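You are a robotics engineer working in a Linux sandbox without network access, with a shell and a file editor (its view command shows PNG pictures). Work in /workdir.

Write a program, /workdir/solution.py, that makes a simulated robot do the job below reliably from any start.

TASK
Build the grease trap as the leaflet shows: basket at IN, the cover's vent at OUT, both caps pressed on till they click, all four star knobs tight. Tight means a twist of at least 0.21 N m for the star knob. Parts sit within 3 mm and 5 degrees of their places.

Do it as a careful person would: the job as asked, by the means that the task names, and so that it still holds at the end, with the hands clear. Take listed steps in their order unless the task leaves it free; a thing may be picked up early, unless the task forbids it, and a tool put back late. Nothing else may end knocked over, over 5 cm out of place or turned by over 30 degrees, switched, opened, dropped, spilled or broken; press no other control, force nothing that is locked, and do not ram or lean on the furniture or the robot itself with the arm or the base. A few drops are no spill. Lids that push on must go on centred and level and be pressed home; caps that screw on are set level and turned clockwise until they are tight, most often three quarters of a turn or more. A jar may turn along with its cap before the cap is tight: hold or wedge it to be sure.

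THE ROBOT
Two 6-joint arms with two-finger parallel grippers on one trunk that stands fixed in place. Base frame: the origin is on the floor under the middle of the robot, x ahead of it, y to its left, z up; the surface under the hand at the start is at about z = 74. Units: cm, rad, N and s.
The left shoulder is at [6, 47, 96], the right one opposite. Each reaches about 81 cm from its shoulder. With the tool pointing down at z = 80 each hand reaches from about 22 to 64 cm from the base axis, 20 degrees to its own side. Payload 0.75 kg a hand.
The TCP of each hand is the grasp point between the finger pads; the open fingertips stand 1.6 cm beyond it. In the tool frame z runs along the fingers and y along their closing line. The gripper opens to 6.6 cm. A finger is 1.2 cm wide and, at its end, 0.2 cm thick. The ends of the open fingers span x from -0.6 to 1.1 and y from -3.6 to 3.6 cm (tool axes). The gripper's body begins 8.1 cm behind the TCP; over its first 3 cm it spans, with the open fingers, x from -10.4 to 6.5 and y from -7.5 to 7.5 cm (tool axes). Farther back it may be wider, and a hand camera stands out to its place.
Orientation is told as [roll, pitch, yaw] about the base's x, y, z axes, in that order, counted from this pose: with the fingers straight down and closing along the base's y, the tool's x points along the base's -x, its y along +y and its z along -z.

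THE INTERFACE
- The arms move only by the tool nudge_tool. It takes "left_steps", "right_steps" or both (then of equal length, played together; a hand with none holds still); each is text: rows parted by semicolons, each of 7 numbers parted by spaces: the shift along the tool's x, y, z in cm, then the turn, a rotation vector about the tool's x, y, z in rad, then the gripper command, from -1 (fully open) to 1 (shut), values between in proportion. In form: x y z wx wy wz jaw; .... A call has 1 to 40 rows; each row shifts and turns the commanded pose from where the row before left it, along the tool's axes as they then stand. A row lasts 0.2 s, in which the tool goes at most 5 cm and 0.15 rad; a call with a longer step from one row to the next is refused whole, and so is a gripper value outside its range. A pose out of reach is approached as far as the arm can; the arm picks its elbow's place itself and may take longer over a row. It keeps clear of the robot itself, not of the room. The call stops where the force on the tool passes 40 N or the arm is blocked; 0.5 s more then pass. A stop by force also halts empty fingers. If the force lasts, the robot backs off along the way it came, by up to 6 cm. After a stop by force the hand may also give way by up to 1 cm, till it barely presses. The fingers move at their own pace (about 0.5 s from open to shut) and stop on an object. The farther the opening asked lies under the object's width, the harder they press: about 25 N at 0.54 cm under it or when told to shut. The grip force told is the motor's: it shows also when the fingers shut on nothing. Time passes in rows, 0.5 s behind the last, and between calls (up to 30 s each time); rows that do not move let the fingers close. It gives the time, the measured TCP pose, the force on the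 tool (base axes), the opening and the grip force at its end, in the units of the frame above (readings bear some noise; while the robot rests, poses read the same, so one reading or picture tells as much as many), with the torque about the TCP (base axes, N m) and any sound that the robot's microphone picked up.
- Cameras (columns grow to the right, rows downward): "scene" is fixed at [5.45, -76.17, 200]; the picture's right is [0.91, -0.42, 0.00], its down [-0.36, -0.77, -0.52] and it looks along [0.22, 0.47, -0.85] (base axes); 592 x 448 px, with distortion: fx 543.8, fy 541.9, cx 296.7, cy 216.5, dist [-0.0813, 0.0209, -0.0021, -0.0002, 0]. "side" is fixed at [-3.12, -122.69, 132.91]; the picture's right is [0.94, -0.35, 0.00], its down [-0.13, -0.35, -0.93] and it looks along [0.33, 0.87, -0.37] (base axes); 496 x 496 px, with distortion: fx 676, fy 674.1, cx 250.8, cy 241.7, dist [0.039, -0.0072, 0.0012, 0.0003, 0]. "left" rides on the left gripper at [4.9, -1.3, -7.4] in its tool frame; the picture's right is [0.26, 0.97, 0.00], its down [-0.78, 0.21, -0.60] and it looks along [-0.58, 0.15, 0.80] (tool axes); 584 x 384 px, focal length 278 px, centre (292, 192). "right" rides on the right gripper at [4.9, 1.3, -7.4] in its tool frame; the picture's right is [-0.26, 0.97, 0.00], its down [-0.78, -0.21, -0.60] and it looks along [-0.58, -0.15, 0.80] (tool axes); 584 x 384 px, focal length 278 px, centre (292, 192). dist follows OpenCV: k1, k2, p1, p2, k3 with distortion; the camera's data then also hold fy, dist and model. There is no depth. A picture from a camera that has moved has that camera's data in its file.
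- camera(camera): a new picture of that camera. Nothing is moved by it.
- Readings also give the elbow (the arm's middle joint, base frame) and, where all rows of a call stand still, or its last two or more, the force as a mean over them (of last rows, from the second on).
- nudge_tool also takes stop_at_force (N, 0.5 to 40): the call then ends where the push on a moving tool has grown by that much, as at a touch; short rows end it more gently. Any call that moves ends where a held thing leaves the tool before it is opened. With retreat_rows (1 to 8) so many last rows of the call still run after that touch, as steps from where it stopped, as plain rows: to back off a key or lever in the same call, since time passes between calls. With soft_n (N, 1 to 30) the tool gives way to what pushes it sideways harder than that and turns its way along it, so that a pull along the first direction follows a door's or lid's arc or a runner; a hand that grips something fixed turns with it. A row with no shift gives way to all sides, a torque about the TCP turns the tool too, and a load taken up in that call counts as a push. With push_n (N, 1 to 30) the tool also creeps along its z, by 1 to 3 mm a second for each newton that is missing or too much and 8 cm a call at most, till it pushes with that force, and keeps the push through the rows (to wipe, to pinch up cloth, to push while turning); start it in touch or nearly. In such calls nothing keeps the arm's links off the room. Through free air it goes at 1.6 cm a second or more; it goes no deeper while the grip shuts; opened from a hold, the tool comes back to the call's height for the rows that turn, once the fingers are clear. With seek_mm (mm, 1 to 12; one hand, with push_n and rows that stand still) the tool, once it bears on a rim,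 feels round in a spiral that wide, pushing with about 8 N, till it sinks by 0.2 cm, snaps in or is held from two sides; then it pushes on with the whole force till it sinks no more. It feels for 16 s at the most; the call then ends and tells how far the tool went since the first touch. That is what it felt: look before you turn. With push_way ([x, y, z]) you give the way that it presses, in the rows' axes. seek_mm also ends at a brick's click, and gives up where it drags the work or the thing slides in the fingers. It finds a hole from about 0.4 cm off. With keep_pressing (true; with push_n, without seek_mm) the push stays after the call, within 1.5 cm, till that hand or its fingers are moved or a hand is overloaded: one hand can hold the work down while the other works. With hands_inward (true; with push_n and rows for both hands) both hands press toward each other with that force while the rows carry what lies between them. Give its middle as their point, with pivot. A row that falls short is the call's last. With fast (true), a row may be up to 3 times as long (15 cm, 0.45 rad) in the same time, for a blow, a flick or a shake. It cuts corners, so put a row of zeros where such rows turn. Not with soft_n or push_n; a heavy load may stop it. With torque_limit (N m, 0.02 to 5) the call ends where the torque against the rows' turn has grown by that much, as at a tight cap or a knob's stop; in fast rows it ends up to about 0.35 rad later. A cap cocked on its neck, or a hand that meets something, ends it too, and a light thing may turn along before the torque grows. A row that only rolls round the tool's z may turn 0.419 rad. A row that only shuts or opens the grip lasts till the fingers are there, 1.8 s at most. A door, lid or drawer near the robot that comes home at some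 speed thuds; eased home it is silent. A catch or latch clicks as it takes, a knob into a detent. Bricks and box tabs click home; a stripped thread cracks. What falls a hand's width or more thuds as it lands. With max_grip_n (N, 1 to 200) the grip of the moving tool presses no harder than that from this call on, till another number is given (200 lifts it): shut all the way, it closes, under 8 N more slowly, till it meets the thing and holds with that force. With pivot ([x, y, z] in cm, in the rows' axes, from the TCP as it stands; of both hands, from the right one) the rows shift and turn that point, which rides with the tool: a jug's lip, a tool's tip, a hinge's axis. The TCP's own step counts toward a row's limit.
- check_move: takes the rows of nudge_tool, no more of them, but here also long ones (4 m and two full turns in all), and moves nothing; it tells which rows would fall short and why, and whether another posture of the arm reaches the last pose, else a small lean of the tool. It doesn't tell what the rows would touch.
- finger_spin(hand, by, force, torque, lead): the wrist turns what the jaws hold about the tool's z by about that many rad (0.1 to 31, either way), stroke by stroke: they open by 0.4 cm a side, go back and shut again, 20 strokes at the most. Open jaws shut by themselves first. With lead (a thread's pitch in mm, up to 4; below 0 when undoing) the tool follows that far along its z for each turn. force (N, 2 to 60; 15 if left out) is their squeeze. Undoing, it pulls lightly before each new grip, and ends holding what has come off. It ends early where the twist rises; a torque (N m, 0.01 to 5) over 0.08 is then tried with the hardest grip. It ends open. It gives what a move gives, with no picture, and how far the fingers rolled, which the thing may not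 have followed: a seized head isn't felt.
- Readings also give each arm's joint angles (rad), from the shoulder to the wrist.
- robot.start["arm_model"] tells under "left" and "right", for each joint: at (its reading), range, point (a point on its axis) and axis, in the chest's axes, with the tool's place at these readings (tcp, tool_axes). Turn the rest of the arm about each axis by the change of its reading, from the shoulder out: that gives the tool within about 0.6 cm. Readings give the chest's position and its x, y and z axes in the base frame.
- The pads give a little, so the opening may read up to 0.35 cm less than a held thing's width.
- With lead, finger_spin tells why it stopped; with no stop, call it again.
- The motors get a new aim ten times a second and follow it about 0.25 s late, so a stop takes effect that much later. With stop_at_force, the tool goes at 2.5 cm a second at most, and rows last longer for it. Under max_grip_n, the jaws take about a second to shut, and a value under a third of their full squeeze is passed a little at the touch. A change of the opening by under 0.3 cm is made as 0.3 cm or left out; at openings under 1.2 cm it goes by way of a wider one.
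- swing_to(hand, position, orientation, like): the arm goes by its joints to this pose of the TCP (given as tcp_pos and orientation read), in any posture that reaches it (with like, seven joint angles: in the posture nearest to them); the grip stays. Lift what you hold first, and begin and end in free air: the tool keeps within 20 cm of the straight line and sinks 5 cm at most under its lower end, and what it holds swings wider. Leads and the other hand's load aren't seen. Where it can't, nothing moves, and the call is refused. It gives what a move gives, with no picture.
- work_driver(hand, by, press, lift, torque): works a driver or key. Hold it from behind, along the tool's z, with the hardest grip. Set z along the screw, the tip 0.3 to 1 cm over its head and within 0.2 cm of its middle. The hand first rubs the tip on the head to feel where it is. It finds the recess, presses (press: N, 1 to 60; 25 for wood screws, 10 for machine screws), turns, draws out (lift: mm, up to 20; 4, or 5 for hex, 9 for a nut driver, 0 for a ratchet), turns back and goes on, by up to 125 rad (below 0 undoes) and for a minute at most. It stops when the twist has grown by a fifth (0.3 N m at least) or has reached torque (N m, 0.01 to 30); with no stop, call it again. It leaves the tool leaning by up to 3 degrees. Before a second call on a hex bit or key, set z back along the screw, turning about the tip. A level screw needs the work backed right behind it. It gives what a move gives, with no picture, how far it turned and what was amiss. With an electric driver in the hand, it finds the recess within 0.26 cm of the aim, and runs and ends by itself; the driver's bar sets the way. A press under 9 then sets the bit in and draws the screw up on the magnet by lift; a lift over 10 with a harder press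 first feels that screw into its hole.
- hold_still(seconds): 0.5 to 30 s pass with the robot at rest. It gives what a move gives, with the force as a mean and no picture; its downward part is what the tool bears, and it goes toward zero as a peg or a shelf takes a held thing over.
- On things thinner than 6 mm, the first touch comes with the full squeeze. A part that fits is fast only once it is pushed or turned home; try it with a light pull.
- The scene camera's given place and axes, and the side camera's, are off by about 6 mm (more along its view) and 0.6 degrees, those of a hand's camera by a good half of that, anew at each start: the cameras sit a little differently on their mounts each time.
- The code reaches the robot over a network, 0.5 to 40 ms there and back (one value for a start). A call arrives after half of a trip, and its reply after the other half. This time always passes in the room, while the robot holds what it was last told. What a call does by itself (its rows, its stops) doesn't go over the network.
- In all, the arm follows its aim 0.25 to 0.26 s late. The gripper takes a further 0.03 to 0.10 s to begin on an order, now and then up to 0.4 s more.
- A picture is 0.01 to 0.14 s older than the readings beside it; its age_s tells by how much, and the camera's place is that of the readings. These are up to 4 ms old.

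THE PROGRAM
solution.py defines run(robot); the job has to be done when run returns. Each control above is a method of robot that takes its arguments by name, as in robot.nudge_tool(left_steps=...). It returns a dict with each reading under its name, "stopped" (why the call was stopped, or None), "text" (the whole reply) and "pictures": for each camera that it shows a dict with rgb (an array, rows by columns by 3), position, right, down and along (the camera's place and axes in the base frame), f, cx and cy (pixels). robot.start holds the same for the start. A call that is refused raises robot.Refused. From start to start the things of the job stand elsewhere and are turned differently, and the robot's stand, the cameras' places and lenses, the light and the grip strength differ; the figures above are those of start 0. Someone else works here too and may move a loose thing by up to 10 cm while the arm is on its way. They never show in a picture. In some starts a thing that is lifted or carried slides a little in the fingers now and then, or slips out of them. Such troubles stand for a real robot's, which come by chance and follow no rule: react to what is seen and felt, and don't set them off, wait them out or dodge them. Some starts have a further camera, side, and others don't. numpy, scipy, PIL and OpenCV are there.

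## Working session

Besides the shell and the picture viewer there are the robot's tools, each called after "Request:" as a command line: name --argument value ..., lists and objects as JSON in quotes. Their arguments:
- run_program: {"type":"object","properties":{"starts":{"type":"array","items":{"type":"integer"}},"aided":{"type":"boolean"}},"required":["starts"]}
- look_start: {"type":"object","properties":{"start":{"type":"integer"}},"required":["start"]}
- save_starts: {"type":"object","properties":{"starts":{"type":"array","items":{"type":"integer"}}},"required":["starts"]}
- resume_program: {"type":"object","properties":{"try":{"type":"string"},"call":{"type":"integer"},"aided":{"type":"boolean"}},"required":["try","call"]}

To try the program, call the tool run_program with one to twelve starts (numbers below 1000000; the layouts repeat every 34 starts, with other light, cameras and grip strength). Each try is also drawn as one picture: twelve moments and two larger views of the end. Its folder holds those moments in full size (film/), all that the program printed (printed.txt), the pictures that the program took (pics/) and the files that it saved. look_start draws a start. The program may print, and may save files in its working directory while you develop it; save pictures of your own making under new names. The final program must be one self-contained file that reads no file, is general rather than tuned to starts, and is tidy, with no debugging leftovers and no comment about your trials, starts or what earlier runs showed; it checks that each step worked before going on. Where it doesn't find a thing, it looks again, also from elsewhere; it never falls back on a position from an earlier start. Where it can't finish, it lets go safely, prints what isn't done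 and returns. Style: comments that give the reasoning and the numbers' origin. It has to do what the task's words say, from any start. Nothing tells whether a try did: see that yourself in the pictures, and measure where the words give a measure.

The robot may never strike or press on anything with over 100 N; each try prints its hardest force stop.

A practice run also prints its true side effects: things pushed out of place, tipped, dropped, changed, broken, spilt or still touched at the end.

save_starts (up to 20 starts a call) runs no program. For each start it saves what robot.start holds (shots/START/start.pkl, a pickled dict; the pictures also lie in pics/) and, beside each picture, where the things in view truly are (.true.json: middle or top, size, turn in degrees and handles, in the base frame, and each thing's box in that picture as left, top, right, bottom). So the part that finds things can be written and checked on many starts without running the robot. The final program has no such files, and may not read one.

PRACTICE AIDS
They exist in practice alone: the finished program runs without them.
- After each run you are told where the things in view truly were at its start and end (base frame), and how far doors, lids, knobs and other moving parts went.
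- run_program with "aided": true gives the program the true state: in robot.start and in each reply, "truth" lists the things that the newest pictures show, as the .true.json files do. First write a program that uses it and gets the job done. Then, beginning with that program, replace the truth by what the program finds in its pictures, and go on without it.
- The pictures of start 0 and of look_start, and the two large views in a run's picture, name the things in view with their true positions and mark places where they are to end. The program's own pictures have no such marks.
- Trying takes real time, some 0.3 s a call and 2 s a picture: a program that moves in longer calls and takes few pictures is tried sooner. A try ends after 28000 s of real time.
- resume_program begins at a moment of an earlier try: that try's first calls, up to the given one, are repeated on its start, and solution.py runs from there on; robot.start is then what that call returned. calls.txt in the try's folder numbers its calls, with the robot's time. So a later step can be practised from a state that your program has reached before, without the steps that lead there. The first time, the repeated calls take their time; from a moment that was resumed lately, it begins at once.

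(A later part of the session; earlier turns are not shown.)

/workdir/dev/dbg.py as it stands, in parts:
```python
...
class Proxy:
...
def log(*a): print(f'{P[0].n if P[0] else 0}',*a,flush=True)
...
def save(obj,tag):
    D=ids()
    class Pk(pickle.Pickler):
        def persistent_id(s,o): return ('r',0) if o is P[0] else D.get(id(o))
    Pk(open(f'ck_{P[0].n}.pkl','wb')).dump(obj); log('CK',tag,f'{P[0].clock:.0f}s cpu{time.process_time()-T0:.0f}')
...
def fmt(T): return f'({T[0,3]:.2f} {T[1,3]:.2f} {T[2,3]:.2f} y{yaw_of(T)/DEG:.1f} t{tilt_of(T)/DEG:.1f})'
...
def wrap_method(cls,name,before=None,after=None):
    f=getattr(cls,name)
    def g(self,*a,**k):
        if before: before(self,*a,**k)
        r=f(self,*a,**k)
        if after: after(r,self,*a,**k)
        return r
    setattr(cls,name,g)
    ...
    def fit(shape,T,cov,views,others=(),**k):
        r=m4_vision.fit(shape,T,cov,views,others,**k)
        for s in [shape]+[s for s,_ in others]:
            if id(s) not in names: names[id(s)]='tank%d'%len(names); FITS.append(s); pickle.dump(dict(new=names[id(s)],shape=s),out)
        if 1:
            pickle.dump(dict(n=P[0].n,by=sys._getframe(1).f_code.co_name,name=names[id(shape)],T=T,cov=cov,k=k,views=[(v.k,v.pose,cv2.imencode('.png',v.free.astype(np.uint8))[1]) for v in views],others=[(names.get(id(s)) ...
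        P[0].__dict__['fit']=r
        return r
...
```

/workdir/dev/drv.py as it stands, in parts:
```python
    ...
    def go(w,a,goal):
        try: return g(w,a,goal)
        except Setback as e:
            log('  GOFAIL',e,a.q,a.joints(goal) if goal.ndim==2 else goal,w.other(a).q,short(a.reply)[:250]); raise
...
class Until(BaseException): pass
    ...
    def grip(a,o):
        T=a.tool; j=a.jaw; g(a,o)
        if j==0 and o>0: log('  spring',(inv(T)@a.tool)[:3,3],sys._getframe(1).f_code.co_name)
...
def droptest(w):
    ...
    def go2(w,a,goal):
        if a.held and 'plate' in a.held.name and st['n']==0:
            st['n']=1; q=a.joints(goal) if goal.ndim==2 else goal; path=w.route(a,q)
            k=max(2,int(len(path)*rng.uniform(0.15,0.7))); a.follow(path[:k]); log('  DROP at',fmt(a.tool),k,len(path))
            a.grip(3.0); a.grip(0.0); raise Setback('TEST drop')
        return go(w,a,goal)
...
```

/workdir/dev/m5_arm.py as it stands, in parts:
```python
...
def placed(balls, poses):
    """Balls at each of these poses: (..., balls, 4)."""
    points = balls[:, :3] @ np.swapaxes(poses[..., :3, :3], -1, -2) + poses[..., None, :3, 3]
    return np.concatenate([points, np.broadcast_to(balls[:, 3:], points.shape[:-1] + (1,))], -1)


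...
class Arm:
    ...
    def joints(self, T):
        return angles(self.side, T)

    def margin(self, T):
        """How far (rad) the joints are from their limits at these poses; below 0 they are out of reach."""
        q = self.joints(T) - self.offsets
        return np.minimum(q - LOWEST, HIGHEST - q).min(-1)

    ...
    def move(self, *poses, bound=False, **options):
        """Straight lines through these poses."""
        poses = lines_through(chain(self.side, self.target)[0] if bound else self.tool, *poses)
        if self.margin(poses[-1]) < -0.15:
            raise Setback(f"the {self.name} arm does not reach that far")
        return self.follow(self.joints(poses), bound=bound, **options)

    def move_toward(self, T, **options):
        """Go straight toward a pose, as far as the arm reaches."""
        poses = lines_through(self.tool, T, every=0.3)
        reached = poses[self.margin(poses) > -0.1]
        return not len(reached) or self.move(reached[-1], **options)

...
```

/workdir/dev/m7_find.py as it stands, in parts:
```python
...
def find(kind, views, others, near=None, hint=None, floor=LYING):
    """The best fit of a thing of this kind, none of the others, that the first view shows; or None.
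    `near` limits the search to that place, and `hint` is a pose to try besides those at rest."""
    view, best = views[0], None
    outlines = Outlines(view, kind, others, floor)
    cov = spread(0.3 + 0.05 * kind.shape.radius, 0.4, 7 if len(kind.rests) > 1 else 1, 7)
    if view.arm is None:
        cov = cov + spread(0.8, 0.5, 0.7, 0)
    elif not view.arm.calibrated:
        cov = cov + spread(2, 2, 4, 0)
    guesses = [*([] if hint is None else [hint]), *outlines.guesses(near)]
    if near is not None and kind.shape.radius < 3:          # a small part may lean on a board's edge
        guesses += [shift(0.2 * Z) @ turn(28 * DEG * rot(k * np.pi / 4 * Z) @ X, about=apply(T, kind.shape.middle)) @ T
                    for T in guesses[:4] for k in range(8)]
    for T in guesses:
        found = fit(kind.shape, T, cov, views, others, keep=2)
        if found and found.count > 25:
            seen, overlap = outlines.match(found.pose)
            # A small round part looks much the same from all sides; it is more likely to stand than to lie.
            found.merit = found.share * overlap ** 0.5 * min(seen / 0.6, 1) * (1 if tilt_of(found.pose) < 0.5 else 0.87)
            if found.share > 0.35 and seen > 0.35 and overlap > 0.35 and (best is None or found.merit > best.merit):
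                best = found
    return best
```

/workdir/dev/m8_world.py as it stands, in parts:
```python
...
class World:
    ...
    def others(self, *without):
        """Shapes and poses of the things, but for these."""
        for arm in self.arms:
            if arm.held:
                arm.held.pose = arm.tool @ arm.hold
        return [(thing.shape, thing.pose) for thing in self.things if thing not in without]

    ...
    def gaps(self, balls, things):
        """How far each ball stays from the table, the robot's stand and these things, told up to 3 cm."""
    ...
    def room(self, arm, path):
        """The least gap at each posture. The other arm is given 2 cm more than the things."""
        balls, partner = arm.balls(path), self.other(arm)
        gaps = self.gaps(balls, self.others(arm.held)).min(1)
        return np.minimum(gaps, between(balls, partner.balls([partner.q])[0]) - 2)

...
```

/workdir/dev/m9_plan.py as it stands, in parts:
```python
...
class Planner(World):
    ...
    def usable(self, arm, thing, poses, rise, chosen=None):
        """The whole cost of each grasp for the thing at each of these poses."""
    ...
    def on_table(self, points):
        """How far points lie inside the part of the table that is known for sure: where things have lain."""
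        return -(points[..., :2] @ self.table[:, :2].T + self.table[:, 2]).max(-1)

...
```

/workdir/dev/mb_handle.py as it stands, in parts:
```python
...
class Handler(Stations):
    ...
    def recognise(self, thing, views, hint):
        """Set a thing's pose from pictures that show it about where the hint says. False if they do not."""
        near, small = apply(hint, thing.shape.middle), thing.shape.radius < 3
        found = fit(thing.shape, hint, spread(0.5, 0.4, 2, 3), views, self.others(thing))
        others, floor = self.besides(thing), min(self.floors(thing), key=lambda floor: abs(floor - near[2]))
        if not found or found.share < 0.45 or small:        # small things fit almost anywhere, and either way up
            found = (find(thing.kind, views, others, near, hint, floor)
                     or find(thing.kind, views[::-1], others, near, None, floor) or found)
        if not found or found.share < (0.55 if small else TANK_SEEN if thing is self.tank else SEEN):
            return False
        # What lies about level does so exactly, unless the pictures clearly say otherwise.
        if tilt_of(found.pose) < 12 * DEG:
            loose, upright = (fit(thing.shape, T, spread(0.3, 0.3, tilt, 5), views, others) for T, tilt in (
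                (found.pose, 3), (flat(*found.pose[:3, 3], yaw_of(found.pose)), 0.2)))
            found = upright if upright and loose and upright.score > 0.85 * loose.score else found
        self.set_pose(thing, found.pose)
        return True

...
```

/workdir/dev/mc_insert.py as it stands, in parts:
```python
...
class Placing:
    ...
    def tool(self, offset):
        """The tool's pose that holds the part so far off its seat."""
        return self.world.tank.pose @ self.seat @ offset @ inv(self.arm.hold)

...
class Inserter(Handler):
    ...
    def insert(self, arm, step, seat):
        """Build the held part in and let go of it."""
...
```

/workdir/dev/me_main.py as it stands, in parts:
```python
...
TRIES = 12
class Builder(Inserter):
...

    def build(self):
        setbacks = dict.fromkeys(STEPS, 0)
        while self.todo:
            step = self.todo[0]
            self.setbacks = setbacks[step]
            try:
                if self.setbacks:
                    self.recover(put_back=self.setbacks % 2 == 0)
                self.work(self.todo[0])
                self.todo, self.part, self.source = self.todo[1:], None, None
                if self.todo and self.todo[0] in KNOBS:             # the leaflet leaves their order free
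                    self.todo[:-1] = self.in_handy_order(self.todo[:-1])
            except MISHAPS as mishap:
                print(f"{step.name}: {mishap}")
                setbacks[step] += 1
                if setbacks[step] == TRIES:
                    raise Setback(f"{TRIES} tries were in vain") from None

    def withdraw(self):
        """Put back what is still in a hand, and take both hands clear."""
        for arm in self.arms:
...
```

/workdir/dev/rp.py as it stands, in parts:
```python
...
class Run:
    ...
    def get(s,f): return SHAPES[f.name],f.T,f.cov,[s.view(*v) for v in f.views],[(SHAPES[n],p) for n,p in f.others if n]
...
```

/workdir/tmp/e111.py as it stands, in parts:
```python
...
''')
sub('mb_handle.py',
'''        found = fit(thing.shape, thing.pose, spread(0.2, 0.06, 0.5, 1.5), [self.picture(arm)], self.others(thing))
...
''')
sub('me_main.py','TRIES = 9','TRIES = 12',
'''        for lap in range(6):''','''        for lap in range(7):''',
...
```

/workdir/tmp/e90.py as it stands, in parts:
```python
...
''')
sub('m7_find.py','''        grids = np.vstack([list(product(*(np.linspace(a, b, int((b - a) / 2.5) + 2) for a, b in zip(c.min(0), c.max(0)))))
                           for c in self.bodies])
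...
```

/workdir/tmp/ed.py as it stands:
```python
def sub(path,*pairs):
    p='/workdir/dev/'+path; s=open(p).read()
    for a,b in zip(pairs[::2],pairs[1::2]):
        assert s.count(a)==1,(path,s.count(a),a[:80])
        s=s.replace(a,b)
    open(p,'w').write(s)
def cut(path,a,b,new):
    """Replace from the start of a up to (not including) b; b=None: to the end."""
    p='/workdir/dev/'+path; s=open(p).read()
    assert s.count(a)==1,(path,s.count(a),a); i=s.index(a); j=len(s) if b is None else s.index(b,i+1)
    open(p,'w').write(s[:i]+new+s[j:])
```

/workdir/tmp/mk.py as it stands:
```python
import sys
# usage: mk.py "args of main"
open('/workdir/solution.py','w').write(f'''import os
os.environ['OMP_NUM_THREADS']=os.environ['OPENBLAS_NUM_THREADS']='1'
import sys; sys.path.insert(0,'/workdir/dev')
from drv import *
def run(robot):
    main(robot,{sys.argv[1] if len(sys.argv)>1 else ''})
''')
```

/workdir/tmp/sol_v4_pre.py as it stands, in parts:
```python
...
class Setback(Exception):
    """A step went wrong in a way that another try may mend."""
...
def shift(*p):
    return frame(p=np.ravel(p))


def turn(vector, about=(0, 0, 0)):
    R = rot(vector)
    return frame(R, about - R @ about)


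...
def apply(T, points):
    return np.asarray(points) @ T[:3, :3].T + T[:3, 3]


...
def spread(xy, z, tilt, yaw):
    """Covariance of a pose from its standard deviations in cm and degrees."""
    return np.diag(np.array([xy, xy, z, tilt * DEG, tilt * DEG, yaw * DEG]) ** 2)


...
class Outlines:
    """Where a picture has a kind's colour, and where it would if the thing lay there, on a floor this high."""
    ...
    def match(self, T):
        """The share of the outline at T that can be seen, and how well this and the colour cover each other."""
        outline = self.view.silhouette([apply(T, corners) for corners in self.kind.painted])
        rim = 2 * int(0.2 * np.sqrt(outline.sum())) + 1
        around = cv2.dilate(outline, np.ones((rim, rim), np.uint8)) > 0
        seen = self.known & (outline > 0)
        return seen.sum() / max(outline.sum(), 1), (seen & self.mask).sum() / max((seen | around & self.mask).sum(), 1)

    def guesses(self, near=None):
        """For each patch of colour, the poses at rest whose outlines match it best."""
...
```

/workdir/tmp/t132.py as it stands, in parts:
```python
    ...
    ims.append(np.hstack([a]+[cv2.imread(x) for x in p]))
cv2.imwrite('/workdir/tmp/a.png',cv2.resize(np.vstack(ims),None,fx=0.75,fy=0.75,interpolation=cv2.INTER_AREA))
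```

```bash
cd /workdir && export OMP_NUM_THREADS=1 && cat > tmp/t134.py <<'E'
import sys; sys.path.insert(0,'/workdir/dev')
from rp import *
for s,n in ((1,100),(2,104),(3,105),(4,99),(6,103),(6,122)):
    R=Run(f'059_start{s}'); F=[f for f in R.fits if f.n==n and 'plate' in f.name]
    f=F[0]; sh,T,cov,views,others=R.get(f); kind=KINDS[f.name]; near=apply(T,sh.middle)
    tr=[t for t in f.truth if t['name']==f.name]
    err=lambda P:min((apply(P,sh.middle)-t['centre'] for t in tr),key=norm)
    print('####',s,f.name,'hint',fmt(T),[(g.by,g.res and round(g.res[1],2)) for g in F],[(t['centre'],t['tilt']) for t in tr])
    t0=time.time(); C=[]
    O=[Outlines(v,kind,others) for v in views]
    G=[('hint',T)]+[(f'g{i}',g) for i,o in enumerate(O) for g in o.guesses(near)]
    G+=[('lean',T@shift(0,y,0)@turn(a*DEG*Y)) for y in (-6,-3,0,3,6) for a in (-30,-15,0,15,30)]
    for tag,g in G:
        r=fit(sh,g,spread(1.0,0.5,7,7),views,others,keep=2)
        if r:
            m=np.array([o.match(r.pose) for o in O]); C.append((r.share*m[:,1].mean(),tag,r,m))
    C.sort(key=lambda c:-c[0])
    for c,tag,r,m in C[:4]: print('  %.2f'%c,tag,'share %.2f n%d'%(r.share,r.count),m.ravel(),fmt(r.pose),'E',err(r.pose))
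    print(len(G),'%.1fs'%(time.time()-t0))
E
python tmp/t134.py
```

```text
#### 1 weir plate hint (60.63 -21.86 74.79 y-81.1 t1.0) [('recognise', np.float64(0.29))] [([62.5, -23.9, 80.9], 6), ([67.0, -16.2, 74.7], 86)]
  0.52 g1 share 0.56 n507 [0.96 0.93 0.67 0.92] (66.79 -10.50 73.89 y-85.5 t84.4) E [-0.11 -0.37 -0.22]
  0.51 g0 share 0.56 n506 [0.96 0.93 0.67 0.92] (66.80 -10.51 73.88 y-85.6 t84.4) E [-0.11 -0.38 -0.22]
  0.51 g1 share 0.56 n506 [0.96 0.93 0.67 0.92] (66.80 -10.51 73.88 y-85.6 t84.4) E [-0.11 -0.38 -0.22]
  0.51 g0 share 0.56 n506 [0.96 0.93 0.67 0.92] (66.79 -10.51 73.88 y-85.7 t84.3) E [-0.11 -0.38 -0.22]
31 2.0s
#### 2 scum plate hint (58.19 -37.99 75.05 y-91.1 t1.2) [('recognise', np.float64(0.39))] [([57.8, -35.2, 80.9], 0), ([57.5, -46.4, 75.0], 90)]
  0.18 g1 share 0.46 n222 [0.79 0.16 0.73 0.62] (62.56 -44.22 75.21 y-72.5 t90.5) E [-1.03  2.3   0.15]
  0.15 g1 share 0.38 n324 [0.79 0.17 0.72 0.63] (62.60 -44.24 75.48 y-2.9 t91.1) E [-1.    2.3   0.37]
  0.12 g1 share 0.34 n291 [0.54 0.03 0.91 0.66] (56.39 -54.91 81.46 y-0.7 t92.4) E [-1.04 -2.41  6.2 ]
  0.08 g1 share 0.21 n332 [0.82 0.13 0.82 0.6 ] (53.91 -43.79 86.31 y12.1 t177.6) E [-3.56  2.35  5.22]
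34 2.1s
#### 3 weir plate hint (50.04 -18.46 74.87 y-91.8 t0.8) [('recognise', np.float64(0.54)), ('<genexpr>', np.float64(0.54)), ('<genexpr>', np.float64(0.53))] [([50.2, -17.7, 80.9], 5), ([50.9, -21.8, 80.9], 0)]
  0.46 lean share 0.67 n426 [0.72 0.75 0.88 0.62] (52.36 -17.32 75.20 y-91.7 t6.7) E [1.46 0.2  0.36]
  0.36 hint share 0.55 n438 [0.73 0.73 0.76 0.58] (49.74 -17.41 74.99 y-91.4 t2.3) E [-0.24  0.18  0.19]
  0.36 lean share 0.55 n438 [0.73 0.73 0.76 0.58] (49.74 -17.41 74.99 y-91.4 t2.3) E [-0.24  0.18  0.19]
  0.36 lean share 0.65 n429 [0.45 0.57 0.43 0.53] (49.79 -18.67 74.60 y-91.5 t5.1) E [-0.28 -0.45 -0.22]
34 2.2s
#### 4 scum plate hint (56.94 -14.97 74.10 y-59.1 t0.3) [('recognise', np.float64(0.05))] [([58.7, -31.1, 80.9], 0), ([55.6, -16.8, 74.7], 86)]
  0.51 g1 share 0.53 n293 [0.93 0.95 0.73 0.97] (56.95 -10.15 74.54 y-69.2 t85.4) E [1.45 0.57 0.33]
  0.51 g0 share 0.53 n293 [0.93 0.95 0.73 0.97] (56.95 -10.15 74.55 y-69.1 t85.4) E [1.45 0.57 0.33]
  0.36 g1 share 0.41 n277 [0.92 0.89 0.66 0.83] (57.19 -25.82 75.32 y-65.3 t92.2) E [ 1.5  -2.93  0.38]
  0.36 g0 share 0.41 n277 [0.92 0.89 0.66 0.83] (57.19 -25.83 75.32 y-64.5 t92.1) E [ 1.5  -2.93  0.39]
32 1.8s
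#### 6 scum plate hint (58.81 -33.07 74.89 y-91.3 t0.6) [('recognise', np.float64(0.49)), ('<genexpr>', np.float64(0.49)), ('<genexpr>', np.float64(0.34))] [([62.5, -35.6, 80.9], 0), ([54.8, -32.8, 82.0], 9)]
  0.50 g1 share 0.63 n224 [0.4  0.66 0.23 0.93] (53.39 -33.11 75.15 y88.7 t4.0) E [-1.   -0.19 -0.76]
  0.47 lean share 0.62 n222 [0.38 0.6  0.23 0.92] (53.16 -32.85 75.28 y-91.3 t4.9) E [-1.11 -0.07 -0.64]
  0.43 g1 share 0.58 n211 [0.64 0.55 0.21 0.94] (50.76 -33.05 75.05 y88.4 t8.7) E [-4.95 -0.1  -0.92]
  0.40 lean share 0.54 n266 [0.3  0.6  0.23 0.89] (56.04 -32.91 75.61 y-91.3 t0.3) E [ 1.28 -0.11 -0.29]
34 1.4s
#### 6 scum plate hint (58.90 -32.79 75.24 y-91.0 t2.2) [('recognise', np.float64(0.4)), ('<genexpr>', np.float64(0.4)), ('<genexpr>', np.float64(0.34))] [([62.5, -35.6, 80.9], 0), ([56.6, -32.2, 81.9], 13)]
  0.61 lean share 0.70 n301 [0.37 0.77 0.22 0.99] (57.17 -33.26 76.62 y-92.4 t13.2) E [-0.41 -0.06  0.66]
  0.29 lean share 0.54 n284 [0.4  0.14 0.28 0.93] (55.88 -30.37 75.68 y-86.4 t4.8) E [-1.2   1.64 -0.14]
  0.29 lean share 0.53 n291 [0.49 0.18 0.28 0.93] (55.98 -30.41 76.00 y-86.9 t5.6) E [-1.14  1.5   0.17]
  0.28 lean share 0.49 n246 [0.57 0.47 0.34 0.68] (52.77 -30.77 75.75 y-90.0 t9.3) E [-4.79  1.2  -0.13]
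26 2.3s
```

```bash
cd /workdir && export OMP_NUM_THREADS=1 && cat > tmp/e112.py <<'E'
import sys; sys.path.insert(0,'/workdir/tmp')
from ed import *
sub('m7_find.py',
'''                    for T in guesses[:4] for k in range(8)]
''','''                    for T in guesses[:4] for k in range(8)]
    elif hint is not None and "plate" in kind.name:         # and a plate on its neighbours
        guesses += [hint @ shift(y * Y) @ turn(lean * DEG * Y) for y in range(-6, 7, 2) for lean in range(-30, 31, 15)]
''')
sub('mb_handle.py',
'''        if not found or found.share < 0.45 or small:        # small things fit almost anywhere, and either way up
''','''        # Small things fit almost anywhere and either way up, and a fallen plate fits the edges of its neighbours.
        if not found or found.share < 0.45 or small or "plate" in thing.name and self.setbacks:
''')
sub('me_main.py',
'''                if setbacks[step] == TRIES:
                    raise Setback(f"{TRIES} tries were in vain") from None
''','''                if setbacks[step] == TRIES:
                    raise Setback(f"{TRIES} tries were in vain") from None
                if "plate" in step.name and setbacks[step] > 1 and not (self.left.held or self.right.held):
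                    self.leave_plate(postpone=setbacks[step] == 5)
''',
'''    def build(self):''','''    def leave_plate(self, postpone):
        """A fallen plate may be out of reach between the standing ones. So its twin is taken first; as a last
        resort the other plates are, since each has its own slot."""
        if self.part and self.part.seat is None:
            self.part = None
            if postpone:
                self.todo.insert(sum("plate" in step.name for step in self.todo) - 1, self.todo.pop(0))

    def build(self):''')
E
python tmp/e112.py; cat >> dev/drv.py <<'E'
def laytest(w):
    """Tip the first plate over where there is room."""
    n=int(os.getcwd().split('start')[-1]); rng=np.random.default_rng(n); st={'n':0}; ins=Builder.insert
    def insert(w,a,step,seat):
        if st['n']: return ins(w,a,step,seat)
        st['n']=1; t=a.held; G=GRASPS[t.name]; others=w.others(t)
        for k in range(3000):
            B=shift(rng.uniform(26,62),rng.uniform(-60,10),TABLE)@turn(Z*rng.uniform(0,6.3)); F=B@shift(0.2*Z)@turn(np.pi/2*Y); U=B@shift(0.5*Z)@turn(0.3*Y)
            if w.gaps(placed(t.kind.balls,shift(0.3*Z)@F),others).min()<0.2 or w.on_table(apply(F,t.shape.corners)).min()<-1: continue
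            if a.margin(U@inv(a.hold))<0.1 or w.room(a,[a.joints(shift(3*Z)@U@inv(a.hold))])[0]<2: continue
            if w.usable(a,t,F[None],3).min()<np.inf: break
        log('  DROP at',fmt(F),k); w.go(a,shift(3*Z)@U@inv(a.hold)); a.move(U@inv(a.hold),pace=1.0)
        a.grip(3.0); a.move_toward(a.tool@shift(-4*Z)); a.grip(0.0); raise Setback('TEST drop')
    Builder.insert=insert
    wrap_method(Builder,'pass_on',before=lambda w,a,s:(log(' PASS',a.name),save(w,'pass')),after=lambda r,w,a,s:log(' passed'))
    wrap_method(Builder,'plan_passing',after=lambda r,w,a,s:log('  meet',fmt(r[0]),r[1]))
    wrap_method(Builder,'check',after=lambda r,w,t,s:(log('  checked',fmt(t.pose),t.seat is not None),save(w,'checked')))
    Builder.leave_plate=lambda w,postpone:None
    import me_main; me_main.TRIES=5
E
python tmp/mk.py "hook=laytest,**(dict(skip=1,until=2) if int(os.getcwd().split('start')[-1])%2 else dict(skip=2,until=3))"
```

```text
(no output)
```

Request:
run_program --starts '[7,8,9,10]' --aided true

```text
start 7: the program ran to its end; ended at 370 s after 134 calls; force stops 0; side effects: none; picture: runs/060_start7/film.png
truly, at the start (base frame, cm): grease trap tank middle [52.9, -7.0, 81.2], turned 119.0 degrees; strainer basket middle [58.1, -49.9, 80.7], turned -154.0 degrees; weir plate middle [62.5, -28.4, 80.9], turned -90.0 degrees; scum plate middle [62.5, -35.6, 80.9], turned -90.0 degrees; weir plate middle [62.5, -32.0, 80.9], turned -90.0 degrees; scum plate middle [62.5, -39.2, 80.9], turned -90.0 degrees; inlet pipe middle [46.0, -30.9, 79.2], turned -90.0 degrees; outlet tee middle [47.5, -51.3, 77.1], turned -51.0 degrees; grease trap cover middle [60.5, 25.0, 76.8], turned -90.0 degrees; rodding cap middle [42.5,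 20.5, 75.9], turned 180.0 degrees; star knob middle [55.8, 43.4, 74.8], turned -128.0 degrees; star knob middle [38.9, 42.3, 74.8], turned 14.0 degrees; star knob middle [46.2, 29.6, 75.6], turned -13.0 degrees; star knob middle [38.1, 30.9, 74.9], turned 126.0 degrees; vent cap middle [43.0, 14.1, 75.6], turned 77.0 degrees
truly, at the end (base frame, cm): grease trap tank middle [45.0, -4.8, 81.2], turned 99.0 degrees; strainer basket middle [58.1, -49.9, 80.7], turned -154.0 degrees; weir plate middle [45.8, -8.8, 80.5], turned -81.0 degrees; scum plate middle [62.5, -35.6, 80.9], turned -90.0 degrees; weir plate middle [62.5, -32.0, 80.9], turned -90.0 degrees; scum plate middle [62.5, -39.2, 80.9], turned -90.0 degrees; inlet pipe middle [46.0, -30.9, 79.2], turned -90.0 degrees; outlet tee middle [47.5, -51.3, 77.1], turned -52.0 degrees; grease trap cover middle [60.5, 25.0, 76.8], turned -90.0 degrees; rodding cap middle [42.5, 20.5, 75.9], turned 180.0 degrees; star knob middle [55.8, 43.4, 74.8], turned -128.0 degrees; star knob middle [38.9, 42.3, 74.8], turned 14.0 degrees; star knob middle [46.2, 29.6, 75.6], turned -13.0 degrees; star knob middle [38.1, 30.9, 74.9], turned 126.0 degrees; vent cap middle [43.0, 14.1, 75.6], turned 77.0 degrees; lid board middle [55.0, 25.0, 74.4], turned -90.0 degrees

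start 8: the program ran to its end; ended at 574 s after 228 calls; force stops 0; side effects: gt baffle3 on the floor; picture: runs/060_start8/film.png
truly, at the start (base frame, cm): grease trap tank middle [55.3, -7.4, 81.2], turned -72.0 degrees; strainer basket middle [69.3, -55.6, 80.3], turned -105.0 degrees; weir plate middle [62.3, -28.8, 80.9], turned -88.0 degrees; scum plate middle [62.6, -36.0, 80.9], turned -88.0 degrees; weir plate middle [62.4, -32.4, 80.9], turned -88.0 degrees; scum plate middle [62.7, -39.6, 80.9], turned -88.0 degrees; inlet pipe middle [45.9, -31.9, 79.2], turned -88.0 degrees; outlet tee middle [39.0, -39.0, 77.1], turned 118.0 degrees; grease trap cover middle [68.2, 25.3, 76.8], turned -24.0 degrees; rodding cap middle [43.7, 20.4, 75.9], turned 180.0 degrees; star knob middle [49.1, 38.5, 75.6], turned -174.0 degrees; star knob middle [43.0, 42.8, 74.8], turned 147.0 degrees; star knob middle [48.8, 27.6, 75.6], turned 163.0 degrees; star knob middle [40.6, 29.6, 75.6], turned -164.0 degrees; vent cap middle [43.1, 12.6, 75.6], turned 1.0 degrees; lid board middle [56.2, 24.8, 74.4], turned -90.0 degrees
truly, at the end (base frame, cm): grease trap tank middle [48.0, -7.8, 81.2], turned -70.0 degrees; strainer basket middle [69.3, -55.6, 80.3], turned -105.0 degrees; weir plate middle [62.3, -28.8, 80.9], turned -88.0 degrees; scum plate middle [62.6, -36.0, 80.9], turned -88.0 degrees; weir plate middle [62.4, -32.4, 80.9], turned -88.0 degrees; scum plate middle [-14.0, -47.6, 0.2], turned 18.0 degrees; inlet pipe middle [45.9, -31.9, 79.2], turned -88.0 degrees; outlet tee middle [39.0, -39.0, 77.1], turned 118.0 degrees; grease trap cover middle [68.2, 25.3, 76.8], turned -24.0 degrees; rodding cap middle [43.7,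 20.4, 75.9], turned 180.0 degrees; star knob middle [49.1, 38.5, 75.6], turned -174.0 degrees; star knob middle [43.0, 42.8, 74.8], turned 147.0 degrees; star knob middle [48.8, 27.6, 75.6], turned 163.0 degrees; star knob middle [40.6, 29.6, 75.6], turned -164.0 degrees; vent cap middle [43.1, 12.6, 75.6], turned 1.0 degrees; lid board middle [56.2, 24.8, 74.4], turned -90.0 degrees

start 9: the program ran to its end; ended at 428 s after 170 calls; force stops 0; side effects: none; picture: runs/060_start9/film.png
truly, at the start (base frame, cm): grease trap tank middle [40.9, -3.3, 81.2], turned 170.0 degrees; strainer basket middle [59.3, -44.6, 80.7], turned -51.0 degrees; weir plate middle [52.5, -23.4, 80.9], turned -90.0 degrees; scum plate middle [52.5, -30.6, 80.9], turned -90.0 degrees; weir plate middle [52.5, -27.0, 80.9], turned -90.0 degrees; scum plate middle [52.5, -34.2, 80.9], turned -90.0 degrees; inlet pipe middle [36.0, -25.9, 79.2], turned -90.0 degrees; outlet tee middle [28.2, -45.4, 76.8], turned 100.0 degrees; grease trap cover middle [50.1, 29.0, 76.8], turned -92.0 degrees; rodding cap middle [30.2, 24.5, 75.9], turned -44.0 degrees; star knob middle [46.2, 49.2, 74.8], turned 98.0 degrees; star knob middle [29.5, 47.0, 74.8], turned 139.0 degrees; star knob middle [35.9, 35.5, 75.6], turned -34.0 degrees; star knob middle [29.8, 35.5, 75.6], turned -152.0 degrees; vent cap middle [33.8, 18.5, 75.6], turned 178.0 degrees; trap parts board middle [45.0, -33.9, 79.1], turned -90.0 degrees
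truly, at the end (base frame, cm): grease trap tank middle [37.0, 2.9, 81.2], turned -1.0 degrees; strainer basket middle [59.3, -44.6, 80.7], turned -51.0 degrees; weir plate middle [33.0, 3.0, 80.5], turned -1.0 degrees; scum plate middle [52.5, -30.6, 80.9], turned -90.0 degrees; weir plate middle [52.5, -27.0, 80.9], turned -90.0 degrees; scum plate middle [52.5, -34.2, 80.9], turned -90.0 degrees; inlet pipe middle [36.0, -25.9, 79.2], turned -90.0 degrees; outlet tee middle [28.2, -45.4, 76.8], turned 100.0 degrees; grease trap cover middle [50.1, 29.0, 76.8], turned -92.0 degrees; rodding cap middle [30.2, 24.5, 75.9], turned -44.0 degrees; star knob middle [46.2, 49.2, 74.8], turned 98.0 degrees; star knob middle [29.5, 47.0, 74.8], turned 139.0 degrees; star knob middle [35.9, 35.5, 75.6], turned -34.0 degrees; star knob middle [29.8, 35.5, 75.6], turned -152.0 degrees; vent cap middle [33.8, 18.5, 75.6], turned 178.0 degrees; lid board middle [44.6, 29.2, 74.4], turned -92.0 degrees

start 10: the program ran to its end; ended at 360 s after 133 calls; force stops 0; side effects: none; picture: runs/060_start10/film.png
truly, at the start (base frame, cm): grease trap tank middle [48.5, 7.3, 81.2], turned 86.0 degrees; strainer basket middle [60.6, -37.9, 80.6], turned 37.0 degrees; weir plate middle [52.5, -13.4, 80.9], turned -90.0 degrees; scum plate middle [52.5, -20.6, 80.9], turned -90.0 degrees; weir plate middle [52.5, -17.0, 80.9], turned -90.0 degrees; scum plate middle [52.5, -24.2, 80.9], turned -90.0 degrees; inlet pipe middle [36.0, -15.9, 79.2], turned -90.0 degrees; outlet tee middle [32.9, -37.9, 77.1], turned -50.0 degrees; grease trap cover middle [50.5, 40.0, 76.8], turned -90.0 degrees; rodding cap middle [32.5, 35.5, 75.9], turned 180.0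 degrees; star knob middle [36.2, 51.6, 75.6], turned 88.0 degrees; star knob middle [38.8, 58.9, 74.8], turned -1.0 degrees; star knob middle [37.5, 44.4, 75.6], turned 180.0 degrees; star knob middle [30.5, 48.8, 75.6], turned -2.0 degrees; vent cap middle [36.6, 27.9, 75.6], turned -92.0 degrees; lid board middle [45.0, 40.0, 74.4], turned -90.0 degrees
truly, at the end (base frame, cm): grease trap tank middle [37.4, -0.3, 81.2], turned 180.0 degrees; strainer basket middle [60.6, -37.9, 80.6], turned 37.0 degrees; weir plate middle [52.5, -13.4, 80.9], turned -90.0 degrees; scum plate middle [52.5, -20.6, 80.9], turned -90.0 degrees; weir plate middle [52.5, -17.0, 80.9], turned -90.0 degrees; scum plate middle [38.5, -0.3, 80.5], turned 0.0 degrees; inlet pipe middle [36.0, -15.9, 79.2], turned -90.0 degrees; outlet tee middle [33.0, -37.9, 77.1], turned -50.0 degrees; grease trap cover middle [50.5, 40.0, 76.8], turned -90.0 degrees; rodding cap middle [32.5, 35.5, 75.9], turned 180.0 degrees; star knob middle [36.2, 51.6, 75.6], turned 88.0 degrees; star knob middle [38.8, 58.9, 74.8], turned -1.0 degrees; star knob middle [37.5, 44.4, 75.6], turned 180.0 degrees; star knob middle [30.5, 48.8, 75.6], turned -2.0 degrees; vent cap middle [36.6, 27.9, 75.6], turned -92.0 degrees; trap parts board middle [45.0, -23.9, 79.1], turned -90.0 degrees
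```

```bash
cd /workdir; for s in 7 8 9 10; do echo "#### $s"; sed -n '/DROP/,$p' runs/060_start$s/out.txt | grep -v "sight\|before\|ease\|CK\|rec tank\|WORK\|checked" | cut -c1-150 | head -32; done
```

```text
#### 7
84   DROP at (45.51 5.11 74.20 y-177.2 t90.0) 2999
weir plate: the right arm does not reach that far
85  RECOVER False
86   held 0.39 n79 hold [ 7.44 -0.03  8.76] -40 0.35
86   GOFAIL no free way for the right arm [ 1.06  1.19  0.2  -0.42  1.79  2.57] [ 0.41  0.54  1.48 -0.53  0.51  0.79] [-0.91 -0.34  2.    0.01  1.3  -
weir plate: no free way for the right arm
86  RECOVER True
87   held 0.42 n76 hold [ 7.59 -0.05  8.51] -42 0.35
88  set_down (62.46 -27.82 74.75 y-89.6 t0.2)
90   held 0.57 n76 hold [7.71 0.11 8.29] -43 0.31
91   prepush [ 0.9 -0.6  4.7]
92    STOP nudge_tool stopped in row 10 (right hand): it sank and bears again, or is held from two sides; the commanded pose is now the measured one
92   push 6 {'seek_mm': 6} False the right tool went since the first touch: [-0.69, -0.6, -2.13] | stopped in row 10 (right hand): it sank and bears a
104  rec weir plate True (62.68 -27.82 74.83 y-89.7 t0.3) E[-0.11  0.65  0.03] Y-90 T0
104  station (44.8,-4.5,100) -> None
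104  take right weir plate 15
111   took 0.31 lean 15 E[-0.16  0.55  0.01] Y-90 T0
112  insert right lean 15
113   held 0.70 n63 hold [ 3.1  -0.02 10.94] -16 0.31
117   held 0.82 n65 hold [ 3.3   0.01 10.93] -17 0.31
120   held 0.84 n63 hold [ 3.2   0.01 10.89] -17 0.31
125   enter True height 10.84 (-0.02 0.07 10.84 y179.7 t0.3) [1.5 0.9 2.3]
126   held 0.82 n63 hold [ 3.05  0.04 10.87] -16 0.31
134   confirm True 0.70 n324 (-3.89 -0.10 0.13 y179.9 t0.6) E[-0.29  0.35 -0.03] Y-81 T0 | tank (44.79 -4.48 74.19 y100.1 t0.3) E[-0.19  0.29  0.09] Y
#### 8
80   DROP at (26.84 -35.94 74.20 y-164.3 t90.0) 2999
83    SOUND heard: thud, thud thud, thud
scum plate: TEST drop
85  RECOVER False
96  rec scum plate False (25.73 -34.52 74.26 y-164.0 t18.3) E[-38.67   0.82  -0.85] Y-88 T0
scum plate: the scum plate is nowhere to be seen
123  RECOVER True
131  rec scum plate False (25.73 -34.52 74.26 y-164.0 t18.3) E[-38.67   0.82  -0.85] Y-88 T0
scum plate: the scum plate is nowhere to be seen
158  RECOVER False
166  rec scum plate False (25.73 -34.52 74.26 y-164.0 t18.3) E[-38.67   0.82  -0.85] Y-88 T0
scum plate: the scum plate is nowhere to be seen
193  RECOVER True
201  rec scum plate False (25.73 -34.52 74.26 y-164.0 t18.3) E[-38.67   0.82  -0.85] Y-88 T0
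scum plate: the scum plate is nowhere to be seen
228 Traceback (most recent call last):
  File "/workdir/dev/drv.py", line 65, in main
    try: w.build()
         ~~~~~~~^^
  File "/workdir/dev/me_main.py", line 154, in build
    raise Setback(f"{TRIES} tries were in vain") from None
m1_geom.Setback: 5 tries were in vain

#### 9
90   DROP at (59.34 -7.84 74.20 y-79.4 t90.0) 2999
weir plate: TEST drop
95  RECOVER False
106  rec weir plate True (59.34 -7.48 74.65 y8.7 t90.0) E[-0.04 -0.32  0.45] Y-82 T90
106  station (39.3,-1.9,-41) -> (37.5,2.5,0)
111  take left tank 135
115   took 2.16 lean 30 E[ 0.05 -0.12  0.38] Y-40 T0
124  take right weir plate 132
131   took 1.92 lean 8 E[ 0.03 -0.29  0.4 ] Y-82 T90
132  PASS right
133   held 0.66 n158 hold [-8.08 -6.6   2.63] 83 1.92
133   meet (44.37 4.35 103.74 y75.4 t132.4) 10
136   held 0.68 n141 hold [-7.96 -6.56  2.5 ] 80 1.92
136  take left weir plate 10
143   took 0.32 lean 35 E[-0.22 -0.22  0.27] Y76 T35
147  passed
147  insert left lean 8
148   held 0.66 n70 hold [ 1.14 -0.01 11.47] -5 0.32
152   held 0.77 n66 hold [ 1.43 -0.02 11.34] -7 0.32
155   held 0.74 n68 hold [ 1.25 -0.04 11.2 ] -6 0.32
161   enter True height 10.87 (0.04 0.11 10.87 y-0.3 t0.3) [ 0.8 -1.1  2.5]
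162   held 0.79 n67 hold [ 1.43 -0.01 11.27] -7 0.32
170   confirm True 0.73 n301 (-4.16 0.04 0.07 y-0.2 t0.7) E[ 0.11 -0.3   0.16] Y-1 T0 | tank (37.17 2.64 74.39 y-0.8 t0.5) E[ 0.11 -0.26  0.29] Y-1 T0
#### 10
81   DROP at (30.52 -3.65 74.20 y-34.2 t90.0) 2999
82   GOFAIL the right arm has not got where it was sent [ 0.81  0.24  1.74  0.46  0.81 -0.34] [ 0.85  0.32  1.79  0.44  0.84 -0.34] [-0.9  -0.36  2.01
scum plate: the right arm has not got where it was sent
82  RECOVER False
83   held None hold [-0.88  0.02 12.1 ] -15 0.38
84   GOFAIL no free way for the right arm [ 0.85  0.25  1.67  0.39  1.   -0.26] [ 0.55  0.39  1.59 -0.17  0.94  0.63] [-0.9  -0.36  2.01 -0.    1.3  -
scum plate: no free way for the right arm
84  RECOVER True
85   held 0.52 n66 hold [ 3.07 -0.18 12.95] -34 0.3
87  set_down (53.04 -24.00 74.84 y-89.6 t0.3)
89   held 0.66 n73 hold [ 3.2  -0.22 12.87] -34 0.3
104  rec scum plate True (53.45 -23.78 74.84 y-89.6 t5.8) E[0.53 0.31 0.01] Y-90 T6
104  station (37.8,-0.2,-179) -> None
104  take right scum plate 39
109   took 0.3 lean 16 E[ 0.5   0.25 -0.  ] Y-90 T6
110  insert right lean 15
111   held 0.72 n35 hold [ 0.82 -0.08 11.79] -14 0.3
115   held 0.73 n36 hold [ 0.67 -0.01 11.94] -13 0.3
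118   held 0.76 n36 hold [ 0.43 -0.01 11.93] -12 0.3
124   enter True height 10.84 (-0.01 0.01 10.84 y179.9 t0.3) [1.2 1.3 3.2]
125   held 0.79 n36 hold [ 0.77 -0.05 12.06] -14 0.3
133   confirm True 0.79 n265 (-1.06 -0.03 0.22 y-179.8 t0.3) E[ 0.37  0.14 -0.03] Y0 T0 | tank (37.77 -0.18 74.16 y-179.5 t0.1) E[0.37 0.13 0.06] Y180
```

```bash
cd /workdir && export OMP_NUM_THREADS=1 && sed -i 's/k=max(2,int(len(path)\*rng.uniform(0.15,0.7)))/k=int(rng.uniform(4,14))/' dev/drv.py && python tmp/mk.py "hook=droptest,until=5,skip=1+int(os.getcwd().split('start')[-1])%2"
```

```text
(no output)
```

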